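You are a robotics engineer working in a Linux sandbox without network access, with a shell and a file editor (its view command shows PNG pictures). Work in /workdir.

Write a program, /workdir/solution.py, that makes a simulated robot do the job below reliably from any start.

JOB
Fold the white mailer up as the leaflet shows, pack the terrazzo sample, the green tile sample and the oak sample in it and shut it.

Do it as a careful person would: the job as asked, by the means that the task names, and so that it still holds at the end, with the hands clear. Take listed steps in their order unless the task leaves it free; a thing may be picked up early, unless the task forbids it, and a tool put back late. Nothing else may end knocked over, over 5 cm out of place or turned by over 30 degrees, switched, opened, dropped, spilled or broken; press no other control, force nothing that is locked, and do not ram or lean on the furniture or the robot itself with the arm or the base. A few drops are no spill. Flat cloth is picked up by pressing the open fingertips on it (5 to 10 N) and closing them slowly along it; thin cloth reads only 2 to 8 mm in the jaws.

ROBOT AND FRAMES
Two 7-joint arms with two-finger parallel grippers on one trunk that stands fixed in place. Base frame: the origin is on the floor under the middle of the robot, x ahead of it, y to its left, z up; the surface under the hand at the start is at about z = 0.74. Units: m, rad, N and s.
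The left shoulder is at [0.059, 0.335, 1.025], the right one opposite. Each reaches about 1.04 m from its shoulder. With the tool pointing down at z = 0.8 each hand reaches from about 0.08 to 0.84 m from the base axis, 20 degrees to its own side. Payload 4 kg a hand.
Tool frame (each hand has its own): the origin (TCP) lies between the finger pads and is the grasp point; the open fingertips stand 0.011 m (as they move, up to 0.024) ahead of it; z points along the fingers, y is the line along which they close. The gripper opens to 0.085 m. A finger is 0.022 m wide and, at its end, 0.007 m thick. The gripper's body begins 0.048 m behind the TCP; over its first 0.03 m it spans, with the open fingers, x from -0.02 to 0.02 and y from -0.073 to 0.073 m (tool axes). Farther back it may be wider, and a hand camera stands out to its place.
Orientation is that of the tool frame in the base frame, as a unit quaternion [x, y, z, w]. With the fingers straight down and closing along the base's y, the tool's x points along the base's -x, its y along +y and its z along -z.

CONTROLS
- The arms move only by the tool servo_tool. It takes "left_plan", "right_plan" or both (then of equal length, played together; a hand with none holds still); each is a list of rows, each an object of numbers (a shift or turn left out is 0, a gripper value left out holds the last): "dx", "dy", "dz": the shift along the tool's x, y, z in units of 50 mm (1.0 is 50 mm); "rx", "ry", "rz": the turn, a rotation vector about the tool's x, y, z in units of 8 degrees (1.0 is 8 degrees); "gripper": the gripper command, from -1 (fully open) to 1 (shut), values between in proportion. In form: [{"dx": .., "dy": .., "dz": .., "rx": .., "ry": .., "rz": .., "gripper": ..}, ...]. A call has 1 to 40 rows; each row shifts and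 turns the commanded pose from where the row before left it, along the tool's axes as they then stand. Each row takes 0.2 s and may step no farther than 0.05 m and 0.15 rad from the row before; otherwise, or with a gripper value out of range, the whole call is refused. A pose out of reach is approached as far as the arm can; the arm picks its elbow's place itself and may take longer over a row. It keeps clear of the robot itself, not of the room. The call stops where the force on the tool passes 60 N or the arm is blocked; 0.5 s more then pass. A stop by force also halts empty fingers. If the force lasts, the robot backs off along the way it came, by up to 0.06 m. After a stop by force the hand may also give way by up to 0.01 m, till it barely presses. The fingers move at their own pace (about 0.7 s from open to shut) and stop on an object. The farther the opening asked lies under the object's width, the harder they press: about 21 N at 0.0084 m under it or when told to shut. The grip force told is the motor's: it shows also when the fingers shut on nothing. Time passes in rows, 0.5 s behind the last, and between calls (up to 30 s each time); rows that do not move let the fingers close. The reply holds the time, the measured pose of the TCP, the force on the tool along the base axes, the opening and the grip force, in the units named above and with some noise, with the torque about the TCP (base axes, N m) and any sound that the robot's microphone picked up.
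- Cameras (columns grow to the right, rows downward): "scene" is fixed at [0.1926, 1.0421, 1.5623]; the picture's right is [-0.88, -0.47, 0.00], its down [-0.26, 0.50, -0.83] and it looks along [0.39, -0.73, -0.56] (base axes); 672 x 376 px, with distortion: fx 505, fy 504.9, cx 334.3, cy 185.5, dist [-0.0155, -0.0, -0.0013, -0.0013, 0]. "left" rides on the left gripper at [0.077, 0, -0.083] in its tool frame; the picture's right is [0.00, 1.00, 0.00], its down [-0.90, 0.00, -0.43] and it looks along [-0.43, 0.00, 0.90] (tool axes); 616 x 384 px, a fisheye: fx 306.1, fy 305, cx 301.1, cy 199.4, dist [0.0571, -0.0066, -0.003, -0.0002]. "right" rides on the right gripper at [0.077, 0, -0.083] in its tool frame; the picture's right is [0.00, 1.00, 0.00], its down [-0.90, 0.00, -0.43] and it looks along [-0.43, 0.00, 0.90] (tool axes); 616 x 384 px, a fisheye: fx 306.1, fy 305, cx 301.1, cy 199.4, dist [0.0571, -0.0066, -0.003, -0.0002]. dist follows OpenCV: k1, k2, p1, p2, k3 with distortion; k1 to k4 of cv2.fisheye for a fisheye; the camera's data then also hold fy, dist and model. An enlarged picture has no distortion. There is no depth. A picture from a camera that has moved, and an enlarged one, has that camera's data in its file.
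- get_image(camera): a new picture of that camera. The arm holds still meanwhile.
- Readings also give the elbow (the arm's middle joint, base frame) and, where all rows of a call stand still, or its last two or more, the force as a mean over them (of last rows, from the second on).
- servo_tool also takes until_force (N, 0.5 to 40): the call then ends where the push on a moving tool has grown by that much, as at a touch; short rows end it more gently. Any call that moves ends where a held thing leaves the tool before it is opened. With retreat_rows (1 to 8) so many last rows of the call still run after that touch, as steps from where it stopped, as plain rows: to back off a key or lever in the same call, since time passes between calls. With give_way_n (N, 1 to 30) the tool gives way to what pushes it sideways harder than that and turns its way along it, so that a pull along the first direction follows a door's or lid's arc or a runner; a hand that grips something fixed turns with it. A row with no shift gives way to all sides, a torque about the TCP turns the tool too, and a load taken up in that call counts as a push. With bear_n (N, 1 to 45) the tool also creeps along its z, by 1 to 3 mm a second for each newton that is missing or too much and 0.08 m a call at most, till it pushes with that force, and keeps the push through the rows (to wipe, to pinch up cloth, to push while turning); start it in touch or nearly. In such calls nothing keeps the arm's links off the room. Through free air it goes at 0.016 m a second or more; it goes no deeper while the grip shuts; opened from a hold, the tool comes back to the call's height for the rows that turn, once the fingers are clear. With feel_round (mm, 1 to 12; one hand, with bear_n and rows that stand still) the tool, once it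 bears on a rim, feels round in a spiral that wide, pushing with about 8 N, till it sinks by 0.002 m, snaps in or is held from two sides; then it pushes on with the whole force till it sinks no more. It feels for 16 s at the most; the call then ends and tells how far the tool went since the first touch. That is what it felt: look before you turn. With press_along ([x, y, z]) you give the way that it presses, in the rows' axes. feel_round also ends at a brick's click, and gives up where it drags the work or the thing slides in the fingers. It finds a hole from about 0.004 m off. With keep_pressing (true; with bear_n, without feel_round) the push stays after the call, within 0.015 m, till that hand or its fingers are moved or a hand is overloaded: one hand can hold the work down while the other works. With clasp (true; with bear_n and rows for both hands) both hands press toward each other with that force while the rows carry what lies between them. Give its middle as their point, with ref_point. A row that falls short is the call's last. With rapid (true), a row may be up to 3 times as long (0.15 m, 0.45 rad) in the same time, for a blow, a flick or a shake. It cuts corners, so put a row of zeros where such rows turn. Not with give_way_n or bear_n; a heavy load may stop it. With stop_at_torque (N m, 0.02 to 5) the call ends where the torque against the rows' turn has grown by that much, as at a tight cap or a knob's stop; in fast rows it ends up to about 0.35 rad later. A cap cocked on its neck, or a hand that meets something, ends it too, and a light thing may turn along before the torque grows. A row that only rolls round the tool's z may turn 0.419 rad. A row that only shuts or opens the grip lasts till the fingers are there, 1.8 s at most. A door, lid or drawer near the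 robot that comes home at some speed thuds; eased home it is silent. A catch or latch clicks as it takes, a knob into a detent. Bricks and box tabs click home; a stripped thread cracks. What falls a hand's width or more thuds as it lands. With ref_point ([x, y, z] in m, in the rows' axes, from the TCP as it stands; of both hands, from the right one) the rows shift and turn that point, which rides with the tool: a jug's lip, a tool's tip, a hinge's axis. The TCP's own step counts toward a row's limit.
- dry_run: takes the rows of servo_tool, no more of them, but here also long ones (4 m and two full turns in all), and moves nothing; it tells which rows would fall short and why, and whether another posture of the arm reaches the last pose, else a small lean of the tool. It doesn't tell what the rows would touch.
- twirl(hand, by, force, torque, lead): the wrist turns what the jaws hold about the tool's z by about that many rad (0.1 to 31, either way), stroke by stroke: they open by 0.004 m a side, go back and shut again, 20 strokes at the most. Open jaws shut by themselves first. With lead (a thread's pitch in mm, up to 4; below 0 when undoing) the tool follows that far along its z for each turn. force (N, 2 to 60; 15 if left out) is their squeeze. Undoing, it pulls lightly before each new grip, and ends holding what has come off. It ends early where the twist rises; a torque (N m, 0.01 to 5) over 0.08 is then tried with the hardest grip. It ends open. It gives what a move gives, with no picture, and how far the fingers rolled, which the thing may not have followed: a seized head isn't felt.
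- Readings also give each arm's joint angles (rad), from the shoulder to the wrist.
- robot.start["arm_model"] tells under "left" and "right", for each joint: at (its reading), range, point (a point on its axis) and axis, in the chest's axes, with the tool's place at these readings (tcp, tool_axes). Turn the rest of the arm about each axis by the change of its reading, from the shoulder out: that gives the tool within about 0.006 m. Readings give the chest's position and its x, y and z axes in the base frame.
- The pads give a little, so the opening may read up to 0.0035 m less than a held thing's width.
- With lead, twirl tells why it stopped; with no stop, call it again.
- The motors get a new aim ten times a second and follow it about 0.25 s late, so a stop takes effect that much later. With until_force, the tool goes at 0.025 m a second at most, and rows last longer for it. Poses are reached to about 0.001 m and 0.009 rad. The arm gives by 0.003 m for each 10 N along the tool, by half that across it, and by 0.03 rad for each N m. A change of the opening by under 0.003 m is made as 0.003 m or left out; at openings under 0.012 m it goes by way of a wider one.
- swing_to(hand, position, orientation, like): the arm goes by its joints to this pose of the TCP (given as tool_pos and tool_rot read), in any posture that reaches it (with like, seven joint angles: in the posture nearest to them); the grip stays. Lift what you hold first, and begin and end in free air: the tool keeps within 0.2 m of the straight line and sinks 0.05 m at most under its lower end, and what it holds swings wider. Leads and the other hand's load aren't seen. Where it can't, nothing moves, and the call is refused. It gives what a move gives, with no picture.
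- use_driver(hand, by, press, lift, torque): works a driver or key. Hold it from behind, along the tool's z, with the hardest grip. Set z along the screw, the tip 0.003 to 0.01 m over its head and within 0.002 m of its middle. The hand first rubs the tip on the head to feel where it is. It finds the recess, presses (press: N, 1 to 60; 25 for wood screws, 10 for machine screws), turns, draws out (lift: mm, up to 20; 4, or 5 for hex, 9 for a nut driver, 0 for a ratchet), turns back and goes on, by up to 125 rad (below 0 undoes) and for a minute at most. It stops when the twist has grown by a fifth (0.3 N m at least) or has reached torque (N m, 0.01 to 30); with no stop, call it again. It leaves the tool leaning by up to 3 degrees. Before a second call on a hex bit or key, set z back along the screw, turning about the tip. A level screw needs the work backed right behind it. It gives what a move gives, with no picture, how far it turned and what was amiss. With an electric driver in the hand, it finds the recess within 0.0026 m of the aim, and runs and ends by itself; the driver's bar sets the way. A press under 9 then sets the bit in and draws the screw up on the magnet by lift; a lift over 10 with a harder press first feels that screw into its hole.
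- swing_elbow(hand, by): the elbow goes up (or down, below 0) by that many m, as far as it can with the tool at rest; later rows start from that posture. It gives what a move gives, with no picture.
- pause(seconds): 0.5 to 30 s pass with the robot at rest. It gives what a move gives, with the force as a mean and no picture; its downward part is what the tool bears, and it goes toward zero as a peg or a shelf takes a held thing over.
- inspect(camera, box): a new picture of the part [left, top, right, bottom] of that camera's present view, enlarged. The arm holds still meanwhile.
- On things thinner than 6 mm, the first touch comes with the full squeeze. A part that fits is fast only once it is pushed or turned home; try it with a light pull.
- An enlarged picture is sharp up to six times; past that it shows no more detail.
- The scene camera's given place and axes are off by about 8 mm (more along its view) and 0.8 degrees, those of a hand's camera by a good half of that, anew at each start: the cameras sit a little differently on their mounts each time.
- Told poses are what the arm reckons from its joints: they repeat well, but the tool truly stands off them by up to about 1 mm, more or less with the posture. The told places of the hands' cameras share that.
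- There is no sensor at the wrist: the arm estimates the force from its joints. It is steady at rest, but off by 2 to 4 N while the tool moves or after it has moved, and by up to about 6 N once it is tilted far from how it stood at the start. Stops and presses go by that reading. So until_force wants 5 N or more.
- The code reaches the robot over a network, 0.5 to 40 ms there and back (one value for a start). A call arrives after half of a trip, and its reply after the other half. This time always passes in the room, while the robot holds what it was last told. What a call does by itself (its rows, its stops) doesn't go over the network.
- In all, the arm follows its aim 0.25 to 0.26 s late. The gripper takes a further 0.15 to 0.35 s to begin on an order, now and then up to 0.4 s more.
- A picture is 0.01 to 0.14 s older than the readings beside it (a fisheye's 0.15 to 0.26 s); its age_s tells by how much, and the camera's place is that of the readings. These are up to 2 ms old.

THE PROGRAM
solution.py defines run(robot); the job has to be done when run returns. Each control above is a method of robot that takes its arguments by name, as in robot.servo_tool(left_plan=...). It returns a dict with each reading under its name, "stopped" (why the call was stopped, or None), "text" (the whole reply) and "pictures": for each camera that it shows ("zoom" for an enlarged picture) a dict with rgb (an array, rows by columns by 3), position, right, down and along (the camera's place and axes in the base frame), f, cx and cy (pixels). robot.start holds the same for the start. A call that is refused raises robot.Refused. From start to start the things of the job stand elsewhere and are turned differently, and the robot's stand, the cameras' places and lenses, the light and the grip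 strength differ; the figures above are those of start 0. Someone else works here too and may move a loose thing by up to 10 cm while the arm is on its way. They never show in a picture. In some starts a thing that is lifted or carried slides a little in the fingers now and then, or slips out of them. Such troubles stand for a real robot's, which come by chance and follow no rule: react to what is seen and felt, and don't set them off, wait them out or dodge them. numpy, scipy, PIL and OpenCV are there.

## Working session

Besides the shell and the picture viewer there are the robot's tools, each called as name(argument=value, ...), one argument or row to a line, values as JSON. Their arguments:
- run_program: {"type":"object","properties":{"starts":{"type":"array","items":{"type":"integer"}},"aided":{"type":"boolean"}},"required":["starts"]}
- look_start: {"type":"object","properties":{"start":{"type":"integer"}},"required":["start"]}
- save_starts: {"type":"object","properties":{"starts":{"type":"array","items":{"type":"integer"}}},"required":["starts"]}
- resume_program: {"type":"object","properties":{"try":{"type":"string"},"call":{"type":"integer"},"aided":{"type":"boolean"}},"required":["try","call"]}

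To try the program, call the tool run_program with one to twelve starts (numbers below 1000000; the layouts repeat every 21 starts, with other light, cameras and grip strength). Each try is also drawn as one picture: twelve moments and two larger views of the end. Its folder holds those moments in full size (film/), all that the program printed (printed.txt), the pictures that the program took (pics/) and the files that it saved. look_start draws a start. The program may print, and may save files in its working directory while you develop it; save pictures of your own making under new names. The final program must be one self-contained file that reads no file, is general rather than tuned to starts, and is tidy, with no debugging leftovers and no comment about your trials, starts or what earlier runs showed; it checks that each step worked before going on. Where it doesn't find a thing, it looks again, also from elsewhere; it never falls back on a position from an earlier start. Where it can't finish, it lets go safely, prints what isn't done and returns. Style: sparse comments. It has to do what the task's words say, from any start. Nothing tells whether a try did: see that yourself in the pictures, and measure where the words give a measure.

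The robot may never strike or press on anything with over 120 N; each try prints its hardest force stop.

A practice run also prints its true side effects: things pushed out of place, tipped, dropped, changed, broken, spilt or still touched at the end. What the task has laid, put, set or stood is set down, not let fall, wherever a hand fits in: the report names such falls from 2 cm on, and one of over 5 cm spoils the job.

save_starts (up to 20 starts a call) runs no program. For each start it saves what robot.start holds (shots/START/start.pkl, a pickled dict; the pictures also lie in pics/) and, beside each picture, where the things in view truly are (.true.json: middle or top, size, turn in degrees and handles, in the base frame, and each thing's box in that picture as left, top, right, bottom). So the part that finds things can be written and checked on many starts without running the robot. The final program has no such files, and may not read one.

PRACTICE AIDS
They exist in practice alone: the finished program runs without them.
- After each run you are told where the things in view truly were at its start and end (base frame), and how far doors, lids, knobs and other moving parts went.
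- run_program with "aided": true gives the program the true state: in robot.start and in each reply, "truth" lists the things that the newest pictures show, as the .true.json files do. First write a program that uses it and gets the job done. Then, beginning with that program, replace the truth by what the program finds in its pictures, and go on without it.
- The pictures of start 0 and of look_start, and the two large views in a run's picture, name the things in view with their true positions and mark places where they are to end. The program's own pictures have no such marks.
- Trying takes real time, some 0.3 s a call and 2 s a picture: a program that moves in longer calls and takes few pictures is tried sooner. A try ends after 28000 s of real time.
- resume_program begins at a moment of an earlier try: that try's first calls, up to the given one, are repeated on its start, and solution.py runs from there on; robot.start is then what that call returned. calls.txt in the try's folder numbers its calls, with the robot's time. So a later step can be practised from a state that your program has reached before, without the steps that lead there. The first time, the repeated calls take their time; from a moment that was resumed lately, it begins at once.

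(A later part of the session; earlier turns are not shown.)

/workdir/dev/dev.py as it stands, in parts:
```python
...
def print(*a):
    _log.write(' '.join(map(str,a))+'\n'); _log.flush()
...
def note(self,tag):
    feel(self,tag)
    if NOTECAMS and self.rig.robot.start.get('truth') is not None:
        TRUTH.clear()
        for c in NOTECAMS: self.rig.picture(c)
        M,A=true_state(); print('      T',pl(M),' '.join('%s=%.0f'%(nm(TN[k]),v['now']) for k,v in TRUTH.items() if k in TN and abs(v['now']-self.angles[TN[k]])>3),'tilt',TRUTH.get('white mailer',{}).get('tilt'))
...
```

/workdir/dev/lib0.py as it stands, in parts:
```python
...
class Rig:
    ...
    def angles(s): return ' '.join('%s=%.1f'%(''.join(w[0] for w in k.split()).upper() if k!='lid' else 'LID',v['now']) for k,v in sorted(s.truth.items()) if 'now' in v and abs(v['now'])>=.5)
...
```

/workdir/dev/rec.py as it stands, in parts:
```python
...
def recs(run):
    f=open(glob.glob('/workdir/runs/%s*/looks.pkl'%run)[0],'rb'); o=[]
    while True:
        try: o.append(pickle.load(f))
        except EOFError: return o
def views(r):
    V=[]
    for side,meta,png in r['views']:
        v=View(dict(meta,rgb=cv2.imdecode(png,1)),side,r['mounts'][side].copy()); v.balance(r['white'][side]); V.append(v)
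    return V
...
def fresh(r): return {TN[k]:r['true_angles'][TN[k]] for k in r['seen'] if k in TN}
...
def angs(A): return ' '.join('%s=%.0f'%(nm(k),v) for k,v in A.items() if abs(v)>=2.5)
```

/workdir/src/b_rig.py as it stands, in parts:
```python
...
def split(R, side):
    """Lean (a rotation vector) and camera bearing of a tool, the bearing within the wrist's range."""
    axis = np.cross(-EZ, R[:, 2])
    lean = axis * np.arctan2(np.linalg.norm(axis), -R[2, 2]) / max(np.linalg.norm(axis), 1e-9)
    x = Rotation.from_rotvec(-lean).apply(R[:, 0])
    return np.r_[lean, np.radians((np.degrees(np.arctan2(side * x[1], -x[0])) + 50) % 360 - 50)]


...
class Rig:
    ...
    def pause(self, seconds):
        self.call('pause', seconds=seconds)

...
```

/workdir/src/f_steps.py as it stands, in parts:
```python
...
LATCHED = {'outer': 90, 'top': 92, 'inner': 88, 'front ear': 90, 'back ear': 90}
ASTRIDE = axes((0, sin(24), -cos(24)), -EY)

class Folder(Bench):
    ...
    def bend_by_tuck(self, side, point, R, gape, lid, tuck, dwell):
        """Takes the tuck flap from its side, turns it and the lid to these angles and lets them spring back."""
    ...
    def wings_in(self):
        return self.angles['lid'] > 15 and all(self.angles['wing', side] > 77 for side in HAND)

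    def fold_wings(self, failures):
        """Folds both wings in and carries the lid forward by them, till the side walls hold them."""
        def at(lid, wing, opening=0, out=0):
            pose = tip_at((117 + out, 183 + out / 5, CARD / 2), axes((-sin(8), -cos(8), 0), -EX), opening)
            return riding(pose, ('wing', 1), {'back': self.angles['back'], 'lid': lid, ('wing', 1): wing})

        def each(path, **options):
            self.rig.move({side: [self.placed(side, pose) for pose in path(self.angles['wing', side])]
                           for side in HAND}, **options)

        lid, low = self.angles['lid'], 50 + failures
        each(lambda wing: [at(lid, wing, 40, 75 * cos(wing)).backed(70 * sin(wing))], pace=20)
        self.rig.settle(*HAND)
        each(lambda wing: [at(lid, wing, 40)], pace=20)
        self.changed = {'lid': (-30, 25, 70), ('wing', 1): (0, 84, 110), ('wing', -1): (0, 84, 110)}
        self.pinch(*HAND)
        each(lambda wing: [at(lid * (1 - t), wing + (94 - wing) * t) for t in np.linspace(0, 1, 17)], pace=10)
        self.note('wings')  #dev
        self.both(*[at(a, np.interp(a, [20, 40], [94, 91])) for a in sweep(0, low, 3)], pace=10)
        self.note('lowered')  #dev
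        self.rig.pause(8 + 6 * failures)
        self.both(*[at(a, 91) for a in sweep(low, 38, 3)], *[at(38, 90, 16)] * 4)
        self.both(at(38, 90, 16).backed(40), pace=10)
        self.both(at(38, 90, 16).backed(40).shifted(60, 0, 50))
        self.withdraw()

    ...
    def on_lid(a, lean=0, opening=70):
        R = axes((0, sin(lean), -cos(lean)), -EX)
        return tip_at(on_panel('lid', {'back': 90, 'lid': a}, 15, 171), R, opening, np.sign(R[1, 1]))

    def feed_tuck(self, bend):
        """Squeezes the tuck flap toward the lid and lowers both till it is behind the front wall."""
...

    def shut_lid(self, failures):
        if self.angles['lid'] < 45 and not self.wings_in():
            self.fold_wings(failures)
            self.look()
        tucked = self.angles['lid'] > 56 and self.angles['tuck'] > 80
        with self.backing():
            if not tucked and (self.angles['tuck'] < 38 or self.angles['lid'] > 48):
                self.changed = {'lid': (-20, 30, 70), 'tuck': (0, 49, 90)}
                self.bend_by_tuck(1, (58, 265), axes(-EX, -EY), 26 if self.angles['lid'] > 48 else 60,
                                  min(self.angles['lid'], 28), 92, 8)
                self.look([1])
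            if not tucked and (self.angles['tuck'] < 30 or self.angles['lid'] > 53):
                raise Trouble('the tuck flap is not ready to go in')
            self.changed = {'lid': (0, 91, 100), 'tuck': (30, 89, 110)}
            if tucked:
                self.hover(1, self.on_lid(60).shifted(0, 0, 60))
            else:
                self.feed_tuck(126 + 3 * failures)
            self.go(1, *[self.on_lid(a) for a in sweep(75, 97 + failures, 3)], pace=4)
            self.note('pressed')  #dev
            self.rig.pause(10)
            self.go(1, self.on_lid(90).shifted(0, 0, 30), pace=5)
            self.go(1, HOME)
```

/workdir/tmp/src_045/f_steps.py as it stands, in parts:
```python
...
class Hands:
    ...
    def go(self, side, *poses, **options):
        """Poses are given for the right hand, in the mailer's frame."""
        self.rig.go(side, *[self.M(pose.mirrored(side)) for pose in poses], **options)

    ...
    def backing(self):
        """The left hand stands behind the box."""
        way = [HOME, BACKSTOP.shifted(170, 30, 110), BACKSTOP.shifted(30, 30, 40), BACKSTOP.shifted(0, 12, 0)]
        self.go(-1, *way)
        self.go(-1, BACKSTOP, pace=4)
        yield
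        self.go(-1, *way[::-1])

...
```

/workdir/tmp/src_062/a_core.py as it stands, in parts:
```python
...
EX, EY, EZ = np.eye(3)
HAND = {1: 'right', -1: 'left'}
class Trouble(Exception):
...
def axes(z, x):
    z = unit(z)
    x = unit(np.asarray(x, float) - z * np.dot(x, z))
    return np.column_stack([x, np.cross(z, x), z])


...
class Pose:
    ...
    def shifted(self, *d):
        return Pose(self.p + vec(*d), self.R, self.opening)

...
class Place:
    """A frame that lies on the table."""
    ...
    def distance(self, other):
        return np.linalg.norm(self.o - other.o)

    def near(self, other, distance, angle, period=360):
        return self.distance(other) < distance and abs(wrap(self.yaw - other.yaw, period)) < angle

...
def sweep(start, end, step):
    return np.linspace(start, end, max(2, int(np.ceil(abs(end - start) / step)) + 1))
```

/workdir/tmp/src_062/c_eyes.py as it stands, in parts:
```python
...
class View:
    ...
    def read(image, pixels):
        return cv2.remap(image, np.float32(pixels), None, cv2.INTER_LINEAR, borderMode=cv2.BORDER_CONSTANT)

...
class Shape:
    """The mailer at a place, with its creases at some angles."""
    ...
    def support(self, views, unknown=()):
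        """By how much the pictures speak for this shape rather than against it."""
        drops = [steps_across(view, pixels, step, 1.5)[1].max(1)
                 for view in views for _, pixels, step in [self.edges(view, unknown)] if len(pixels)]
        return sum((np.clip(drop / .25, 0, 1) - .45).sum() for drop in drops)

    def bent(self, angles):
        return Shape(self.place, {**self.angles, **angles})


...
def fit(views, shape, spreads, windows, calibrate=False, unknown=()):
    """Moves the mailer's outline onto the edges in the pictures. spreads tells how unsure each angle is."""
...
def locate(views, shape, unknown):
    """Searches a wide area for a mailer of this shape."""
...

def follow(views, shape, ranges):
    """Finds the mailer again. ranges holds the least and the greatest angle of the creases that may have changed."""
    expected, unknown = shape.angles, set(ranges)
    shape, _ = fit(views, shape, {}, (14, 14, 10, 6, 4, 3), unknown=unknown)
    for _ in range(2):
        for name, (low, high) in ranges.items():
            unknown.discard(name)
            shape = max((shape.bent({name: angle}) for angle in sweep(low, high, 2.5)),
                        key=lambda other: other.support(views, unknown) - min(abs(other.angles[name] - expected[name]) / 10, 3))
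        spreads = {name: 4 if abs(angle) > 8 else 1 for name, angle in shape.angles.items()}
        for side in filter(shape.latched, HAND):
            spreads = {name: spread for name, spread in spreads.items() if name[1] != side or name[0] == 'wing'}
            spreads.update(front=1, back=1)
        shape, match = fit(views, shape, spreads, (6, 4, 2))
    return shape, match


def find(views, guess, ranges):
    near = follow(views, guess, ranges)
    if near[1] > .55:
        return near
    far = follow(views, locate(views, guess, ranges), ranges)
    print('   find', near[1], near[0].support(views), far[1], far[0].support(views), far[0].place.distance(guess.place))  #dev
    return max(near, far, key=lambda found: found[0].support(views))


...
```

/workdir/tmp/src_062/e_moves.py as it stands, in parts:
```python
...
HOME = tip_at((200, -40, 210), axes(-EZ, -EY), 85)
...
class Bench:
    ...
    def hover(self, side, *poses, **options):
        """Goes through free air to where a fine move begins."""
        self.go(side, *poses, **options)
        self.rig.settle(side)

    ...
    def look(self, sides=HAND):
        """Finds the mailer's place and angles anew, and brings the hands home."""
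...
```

View /workdir/tmp/a.png

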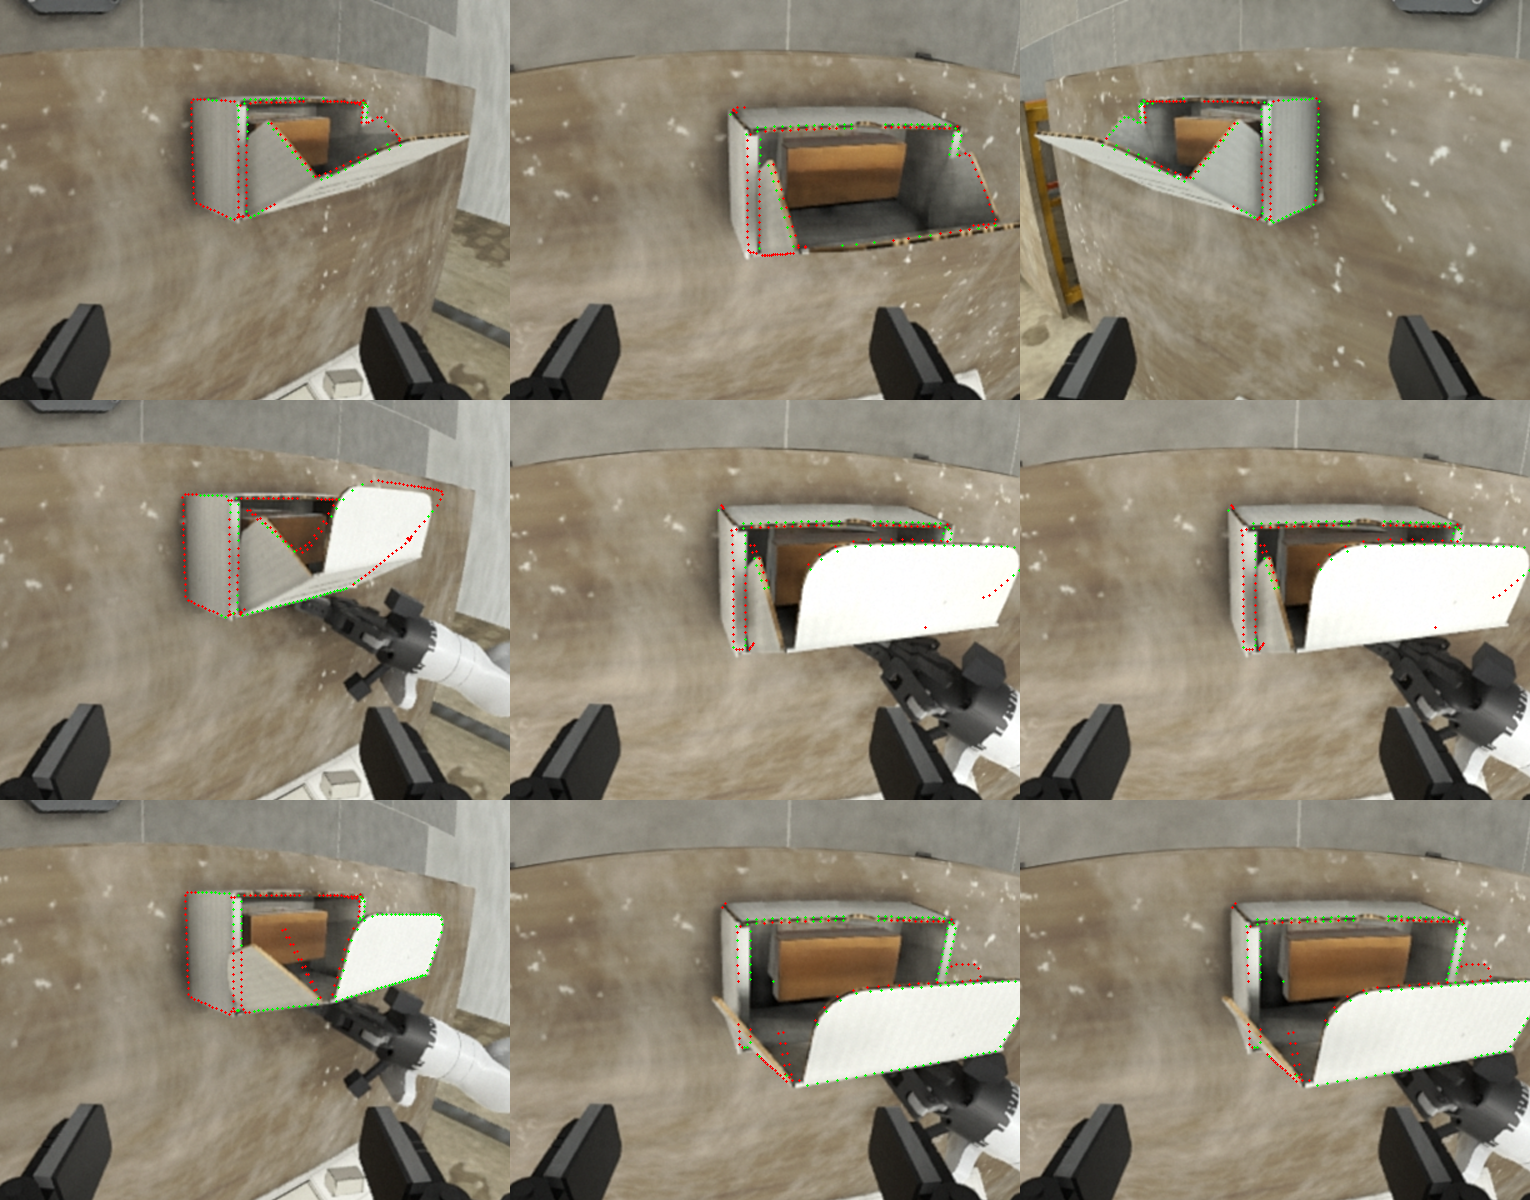

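```bash
cd /workdir; cat > dev/t3.py <<'E'
from rec import *
import os
def follow2(views, shape, ranges, trust):
    expected, unknown = shape.angles, set(ranges)
    shape, _ = fit(views, shape, {}, (14, 14, 10, 6, 4, 3), unknown=unknown)
    if trust: unknown=set()
    for _ in range(2):
        for name, (low, high) in ranges.items():
            unknown.discard(name)
            shape = max((shape.bent({name: angle}) for angle in sweep(low, high, 2.5)),
                        key=lambda other: other.support(views, unknown) - min(abs(other.angles[name] - expected[name]) / 10, 3))
        spreads = {name: 4 if abs(angle) > 8 else 1 for name, angle in shape.angles.items()}
        for side in filter(shape.latched, HAND):
            spreads = {name: spread for name, spread in spreads.items() if name[1] != side or name[0] == 'wing'}
            spreads.update(front=1, back=1)
        shape, match = fit(views, shape, spreads, (6, 4, 2))
    return shape, match
def show(s,m,V): return 'm%.2f s%4.0f lid%3.0f t%3.0f w%3.0f/%3.0f'%(m,s.support(V),s.angles['lid'],s.angles['tuck'],s.angles['wing',1],s.angles['wing',-1])
for d in sorted(glob.glob('/workdir/runs/'+sys.argv[1])):
    for r in recs(os.path.basename(d)):
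        if r['guess'] and ('tuck' in r['ranges'] or ('wing',1) in r['ranges']) and r['guess'][1]['lid']<80:
            V=views(r); g=Shape(Place(*r['guess'][0],740),r['guess'][1]); rg=dict(r['ranges']); rg.update({('wing',s):(0,110) for s in HAND}); t=time.time()
            T=fresh(r)
            print(d[-7:],r['call'],*[show(*follow2(V,g,rg,k),V)+' |' for k in (0,1)],'true',*['%.0f'%T[k] for k in ('lid','tuck',('wing',1),('wing',-1)) if k in T],'%.0fs'%(time.time()-t),flush=True)
E
cd dev; (python3 t3.py '06[35]_*' > ../tmp/o1.txt &  python3 t3.py '05[45]_*' > ../tmp/o2.txt; wait); cat ../tmp/o1.txt ../tmp/o2.txt
```

```text
start36 450 m0.37 s 116 lid 24 t -1 w 84/ 87 | m0.37 s 116 lid 24 t -1 w 84/ 87 | true 10s
start36 466 m0.52 s 104 lid 22 t 50 w 84/ 87 | m0.52 s 104 lid 22 t 50 w 84/ 87 | true 6s
start37 545 m0.39 s 122 lid 25 t -2 w 86/ 84 | m0.39 s 122 lid 25 t -2 w 86/ 84 | true 10s
start37 561 m0.53 s 102 lid 23 t 50 w 85/ 85 | m0.53 s 102 lid 24 t 49 w 86/ 85 | true 7s
start38 497 m0.33 s  85 lid 25 t -1 w 83/ 86 | m0.33 s  85 lid 25 t -1 w 83/ 86 | true 10s
start38 513 m0.48 s  82 lid 23 t 50 w 84/ 85 | m0.48 s  82 lid 23 t 50 w 84/ 85 | true 6s
start39 461 m0.36 s 103 lid 25 t -2 w 83/ 86 | m0.38 s 101 lid 25 t -2 w 83/ 85 | true 10s
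start39 477 m0.53 s  96 lid 24 t 49 w 84/  8 | m0.53 s  97 lid 25 t 49 w 84/  8 | true 6s
start41 555 m0.34 s 116 lid 24 t -1 w 84/ 85 | m0.34 s 116 lid 24 t -1 w 84/ 85 | true 11s
start41 571 m0.52 s 102 lid 23 t 50 w 83/ 85 | m0.52 s 102 lid 23 t 50 w 83/ 85 | true 7s
start40 459 m0.39 s 135 lid 25 t -2 w 86/ 86 | m0.39 s 135 lid 25 t -2 w 86/ 86 | true 11s
start40 475 m0.50 s  96 lid 24 t 49 w 83/ 83 | m0.50 s  99 lid 24 t 49 w 86/ 83 | true 7s
start42 550 m0.31 s  63 lid 34 t -2 w 87/ 89 | m0.31 s  63 lid 34 t -2 w 87/ 89 | true 11s
start42 566 m0.26 s  -5 lid 49 t  7 w 91/  8 | m0.41 s  42 lid 32 t 50 w 90/ 90 | true 8s
start42 599 m0.51 s  87 lid 20 t 58 w 55/ 87 | m0.51 s  87 lid 20 t 58 w 55/ 87 | true 8s
start43 566 m0.32 s  80 lid 26 t -1 w 87/ 85 | m0.32 s  80 lid 26 t -1 w 87/ 85 | true 11s
start43 582 m0.53 s  93 lid 24 t 50 w 86/  8 | m0.52 s  93 lid 24 t 50 w 87/  8 | true 7s
start44 491 m0.35 s  93 lid 25 t -2 w 85/ 86 | m0.35 s  93 lid 25 t -2 w 85/ 86 | true 10s
start44 507 m0.48 s  79 lid 24 t 48 w 86/ 12 | m0.48 s  79 lid 24 t 48 w 86/ 12 | true 6s
start21 630 m0.33 s 100 lid 25 t -1 w 83/ 86 | m0.34 s  98 lid 24 t -1 w 83/ 86 | true 24 -0 84 85 10s
start21 647 m0.50 s  94 lid 24 t 49 w 87/ 85 | m0.50 s  95 lid 24 t 49 w 87/ 87 | true 24 50 84 84 7s
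start22 613 m0.30 s  65 lid 34 t -0 w 87/ 87 | m0.30 s  65 lid 34 t -0 w 87/ 87 | true 33 1 88 88 10s
start22 630 m0.31 s  -3 lid 45 t  8 w 91/  2 | m0.44 s  49 lid 32 t 49 w 88/ 88 | true 32 50 87 87 6s
start23 446 m0.36 s 135 lid 36 t -1 w 90/ 88 | m0.36 s 135 lid 36 t -1 w 90/ 88 | true 34 -1 88 88 10s
start23 463 m0.48 s  82 lid 29 t 49 w 87/ 88 | m0.48 s  83 lid 29 t 49 w 90/ 96 | true 29 49 87 87 6s
start24 566 m0.36 s 109 lid 25 t -3 w 86/ 83 | m0.36 s 109 lid 25 t -3 w 86/ 83 | true 24 -1 86 84 10s
start24 583 m0.54 s 112 lid 24 t 49 w 87/ 85 | m0.54 s 112 lid 24 t 49 w 87/ 87 | true 25 49 86 84 7s
start25 495 m0.37 s 106 lid 24 t -1 w 84/ 85 | m0.37 s 106 lid 24 t -1 w 84/ 85 | true 24 -0 84 86 11s
start25 512 m0.53 s  95 lid 23 t 49 w 85/ 85 | m0.53 s  95 lid 24 t 49 w 85/ 85 | true 24 50 84 85 7s
start29 468 m0.33 s  85 lid 25 t -1 w 84/ 86 | m0.33 s  85 lid 25 t -1 w 84/ 86 | true 24 0 84 85 12s
start29 485 m0.52 s  73 lid 24 t 50 w 84/ 11 | m0.51 s  73 lid 24 t 50 w 84/  8 | true 24 50 84 84 7s
start30 525 m0.34 s 103 lid 27 t -1 w 87/ 86 | m0.35 s 105 lid 27 t -1 w 87/ 86 | true 26 -0 86 86 11s
start30 542 m0.48 s  77 lid 25 t 49 w 87/ 85 | m0.48 s  77 lid 25 t 49 w 87/ 85 | true 26 50 86 86 7s
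start31 497 m0.40 s 116 lid 24 t -2 w 85/ 85 | m0.40 s 116 lid 24 t -2 w 85/ 85 | true 24 -0 84 85 12s
start31 514 m0.57 s 117 lid 23 t 50 w 86/ 85 | m0.57 s 117 lid 23 t 50 w 86/ 85 | true 24 50 84 84 8s
start32 473 m0.31 s  83 lid 24 t -1 w 83/ 83 | m0.28 s  83 lid 25 t -1 w 84/ 83 | true 24 0 84 84 11s
start32 490 m0.48 s  91 lid 23 t 49 w 84/  5 | m0.48 s  90 lid 23 t 49 w 84/  5 | true 24 49 84 84 6s
start33 493 m0.37 s 113 lid 26 t -1 w 87/ 85 | m0.36 s 113 lid 26 t -1 w 87/ 85 | true 26 -0 86 86 10s
start33 510 m0.50 s  96 lid 25 t 50 w 87/ 87 | m0.49 s  96 lid 25 t 50 w 87/ 87 | true 25 50 86 86 6s
start34 472 m0.27 s  60 lid 27 t -1 w 87/ 85 | m0.27 s  60 lid 28 t -1 w 87/ 85 | true 26 -1 86 86 10s
start34 489 m0.53 s 110 lid 24 t 50 w 86/ 88 | m0.53 s 110 lid 24 t 50 w 86/ 88 | true 24 51 85 84 6s
start35 502 m0.29 s  55 lid 25 t -1 w 86/ 86 | m0.29 s  55 lid 25 t -1 w 86/ 86 | true 25 -1 85 86 11s
start35 519 m0.51 s  97 lid 23 t 50 w 84/  8 | m0.50 s  95 lid 24 t 50 w 84/ 85 | true 24 51 84 86 7s
```

```bash
cd /workdir; python3 - <<'E'
def sub(p,a,b,n=1):
    s=open(p).read(); assert s.count(a)==n,(p,a,s.count(a)); open(p,'w').write(s.replace(a,b))
sub('src/c_eyes.py','''def follow(views, shape, ranges):
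    """Finds the mailer again. ranges holds the least and the greatest angle of the creases that may have changed."""
    expected, unknown = shape.angles, set(ranges)
    shape, _ = fit(views, shape, {}, (14, 14, 10, 6, 4, 3), unknown=unknown)
''','''def follow(views, shape, ranges, trusting=False):
    """Finds the mailer again. ranges holds the least and the greatest angle of the creases that may have changed.

    They are sought in turn; those still to come are left out or, if trusting, taken as expected.
    """
    expected, unknown = shape.angles, set() if trusting else set(ranges)
    shape, _ = fit(views, shape, {}, (14, 14, 10, 6, 4, 3), unknown=ranges)
''')
sub('src/c_eyes.py','''    near = follow(views, guess, ranges)
    if near[1] > .55:
        return near
    far = follow(views, locate(views, guess, ranges), ranges)
    print('   find', near[1], near[0].support(views), far[1], far[0].support(views), far[0].place.distance(guess.place))  #dev
    return max(near, far, key=lambda found: found[0].support(views))
''','''    fits = [follow(views, guess, ranges)]
    if fits[0][1] < .55:
        fits += follow(views, guess, ranges, True), follow(views, locate(views, guess, ranges), ranges, True)
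        print('   find', *['%.2f %.0f' % (m, s.support(views)) for s, m in fits])  #dev
    return max(fits, key=lambda found: found[0].support(views))
''')
s=open('src/f_steps.py').read(); a=s.index('    def shut_lid')
s=s[:a]+'''    def fold_tuck(self):
        """Also opens the lid again where the flap has missed the box."""
        with self.backing():
            self.changed = {'lid': (-20, 28, 70), 'tuck': (0, 49, 90), **WINGS_IN}
            self.bend_by_tuck(1, (58, 265), axes(-EX, -EY), 26 if self.angles['lid'] > 48 else 60,
                              min(self.angles['lid'], 28), 92, 8)

    def shut_lid(self, failures):
        tucked = self.angles['lid'] > 56 and self.angles['tuck'] > 80 and self.wings_in()
        if self.angles['lid'] <= 48 and not self.wings_in():
            self.fold_wings(failures)
            self.look()
        if not tucked and (self.angles['tuck'] < 38 or self.angles['lid'] > 48):
            self.fold_tuck()
            self.look()
        if not tucked and (self.angles['tuck'] < 30 or self.angles['lid'] > 53 or not self.wings_in()):
            raise Trouble('the flaps are not ready to go in')
        with self.backing():
            self.changed = {'lid': (0, 91, 100), 'tuck': (30, 89, 110), **WINGS_IN}
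            if tucked:
                self.hover(1, self.on_lid(60).shifted(0, 0, 60))
            else:
                self.feed_tuck(126 + 3 * failures)
            self.go(1, *[self.on_lid(a) for a in sweep(75, 97 + failures, 3)], pace=4)
            self.note('pressed')  #dev
            self.rig.pause(10)
            self.go(1, self.on_lid(90).shifted(0, 0, 30), pace=5)
            self.go(1, HOME)
'''
open('src/f_steps.py','w').write(s)
sub('src/f_steps.py',"self.changed = {'lid': (-30, 25, 70), ('wing', 1): (0, 84, 110), ('wing', -1): (0, 84, 110)}","self.changed = {'lid': (-30, 25, 70), **WINGS_IN}")
sub('src/f_steps.py',"ASTRIDE = ","WINGS_IN = {('wing', side): (-25, 85, 110) for side in HAND}\nASTRIDE = ")
E
cat > dev/t3.py <<'E'
from rec import *
import os, builtins
import chk
chk.print=lambda *a:0
for d in sorted(glob.glob('/workdir/runs/'+sys.argv[1])):
    out=[]; n=0
    for r in recs(os.path.basename(d)):
        if r['guess'] and float(r['tag'].split()[1])<.55:
            V=views(r); g=Shape(Place(*r['guess'][0],740),r['guess'][1]); rg=dict(r['ranges'])
            if len(V)>2 and ('tuck' in rg or ('wing',1) in rg): rg.update({('wing',s):(-25,110) for s in HAND})
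            s,m=find(V,g,rg); n+=1
            diff={k:v for k,v in s.angles.items() if abs(v-r['angles'][k])>4}
            if diff or s.place.distance(Place(*r['est'],740))>2: out.append('\n   #%d %s -> %.2f d%.0f new %s old %s'%(r['call'],r['tag'],m,s.place.distance(Place(*r['est'],740)),angs(diff),angs({k:r['angles'][k] for k in diff})))
    builtins.print(d[-11:],n,*out,flush=True)
E
cd dev; (timeout 560 python3 t3.py '06[35]_*' > ../tmp/o1.txt &  timeout 560 python3 t3.py '055_*' > ../tmp/o2.txt; wait); cat ../tmp/o1.txt ../tmp/o2.txt
```

```text
063_start36 2
063_start37 5
063_start38 3
063_start39 3
063_start40 7 
   #338 look 0.20 -> 0.21 d0 new tL=45 iL=80 old tL=40 iL=85
063_start41 3
065_start40 2
065_start42 7 
   #566 look 0.28 -> 0.42 d1 new lid=32 tuck=50 old lid=44 tuck=10 
   #617 look 0.45 -> 0.51 d0 new wR=46 wL=42 old wR=89 wL=89 
   #637 look 0.44 -> 0.68 d2 new wR=-19 wL=-19 old wR=89 wL=89 
   #654 look 0.45 -> 0.67 d1 new wR=-19 wL=-19 old wR=89 wL=89
065_start43 2
065_start44 3
055_start29 3
055_start30 2
055_start31 3
055_start32 3
055_start33 3
055_start34 6
055_start35 4
```

```bash
cd /workdir; ls; wc -l src/*; cat dev/b; cat dev/s
```

```text
__pycache__
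dev
pics
runs
shots
solution.py
src
start0
tmp
  185 src/a_core.py
  131 src/b_rig.py
  358 src/c_eyes.py
  122 src/d_plan.py
  156 src/e_moves.py
  323 src/f_steps.py
  276 src/g_job.py
 1551 total
#!/bin/bash
# b [exp.py] [CALL0] : build solution.py (with dev harness + experiment if given)
cd /workdir
python3 - "$@" <<'P'
import sys,glob
s='\n'.join(open(f).read() for f in sorted(glob.glob('src/*.py')))
if len(sys.argv)>1:
    s+='\nCALL0=%s\n'%(sys.argv[2] if len(sys.argv)>2 else 0)+open('dev/dev.py').read()+open('dev/common.py').read()+open('dev/'+sys.argv[1]).read()
    if len(sys.argv)>3:
        import pickle,numpy as np
        f=open(glob.glob('runs/%s*/looks.pkl'%sys.argv[3])[0],'rb'); R=[]
        try:
            while True: R.append(pickle.load(f))
        except EOFError: pass
        r=[r for r in R if r['call']<=int(sys.argv[2])][-1]
        def plain(x): return {k:plain(v) for k,v in x.items()} if isinstance(x,dict) else None if x is None else np.round(np.float64(x),3).tolist()
        s+='\nSTATE=%r\n'%{k:plain(r[k]) for k in ('est','angles','edge','mounts','white','places','stack') if k in r}
else: s=''.join(l for l in s.splitlines(True) if not l.rstrip().endswith('#dev'))
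open('solution.py','w').write(s); compile(s,'solution.py','exec')
P
#!/bin/bash
# s RUN : short summary of the logs of a run number
for d in /workdir/runs/$1*; do echo "### $d"; grep -E '^(==|Backing|Stopped|NOT DONE|Traceback|The mailer|drag|#[0-9]+ [0-9]+s (LOST|o[0-9]|stack|108|curled))|!!' $d/log.txt | grep -v 'left the tool\|changed by as much as was asked; the commanded pose now lies on the row.s line, as far along as the tool got \[\]' | sed -E 's/\| r \[.*//; s/^#[0-9]+ [0-9]+s //; s/the force on the tool changed.*/touch)/; s/\[ */[/g' | cut -c1-130 | awk '{printf "%s; ", $0} END {print ""}' | sed 's/== //g; s/servo_tool None//g; s/  */ /g; s/ ;/;/g; s/ the / /g'; grep LOOK $d/log.txt | tail -1 | cut -c1-200; done
```

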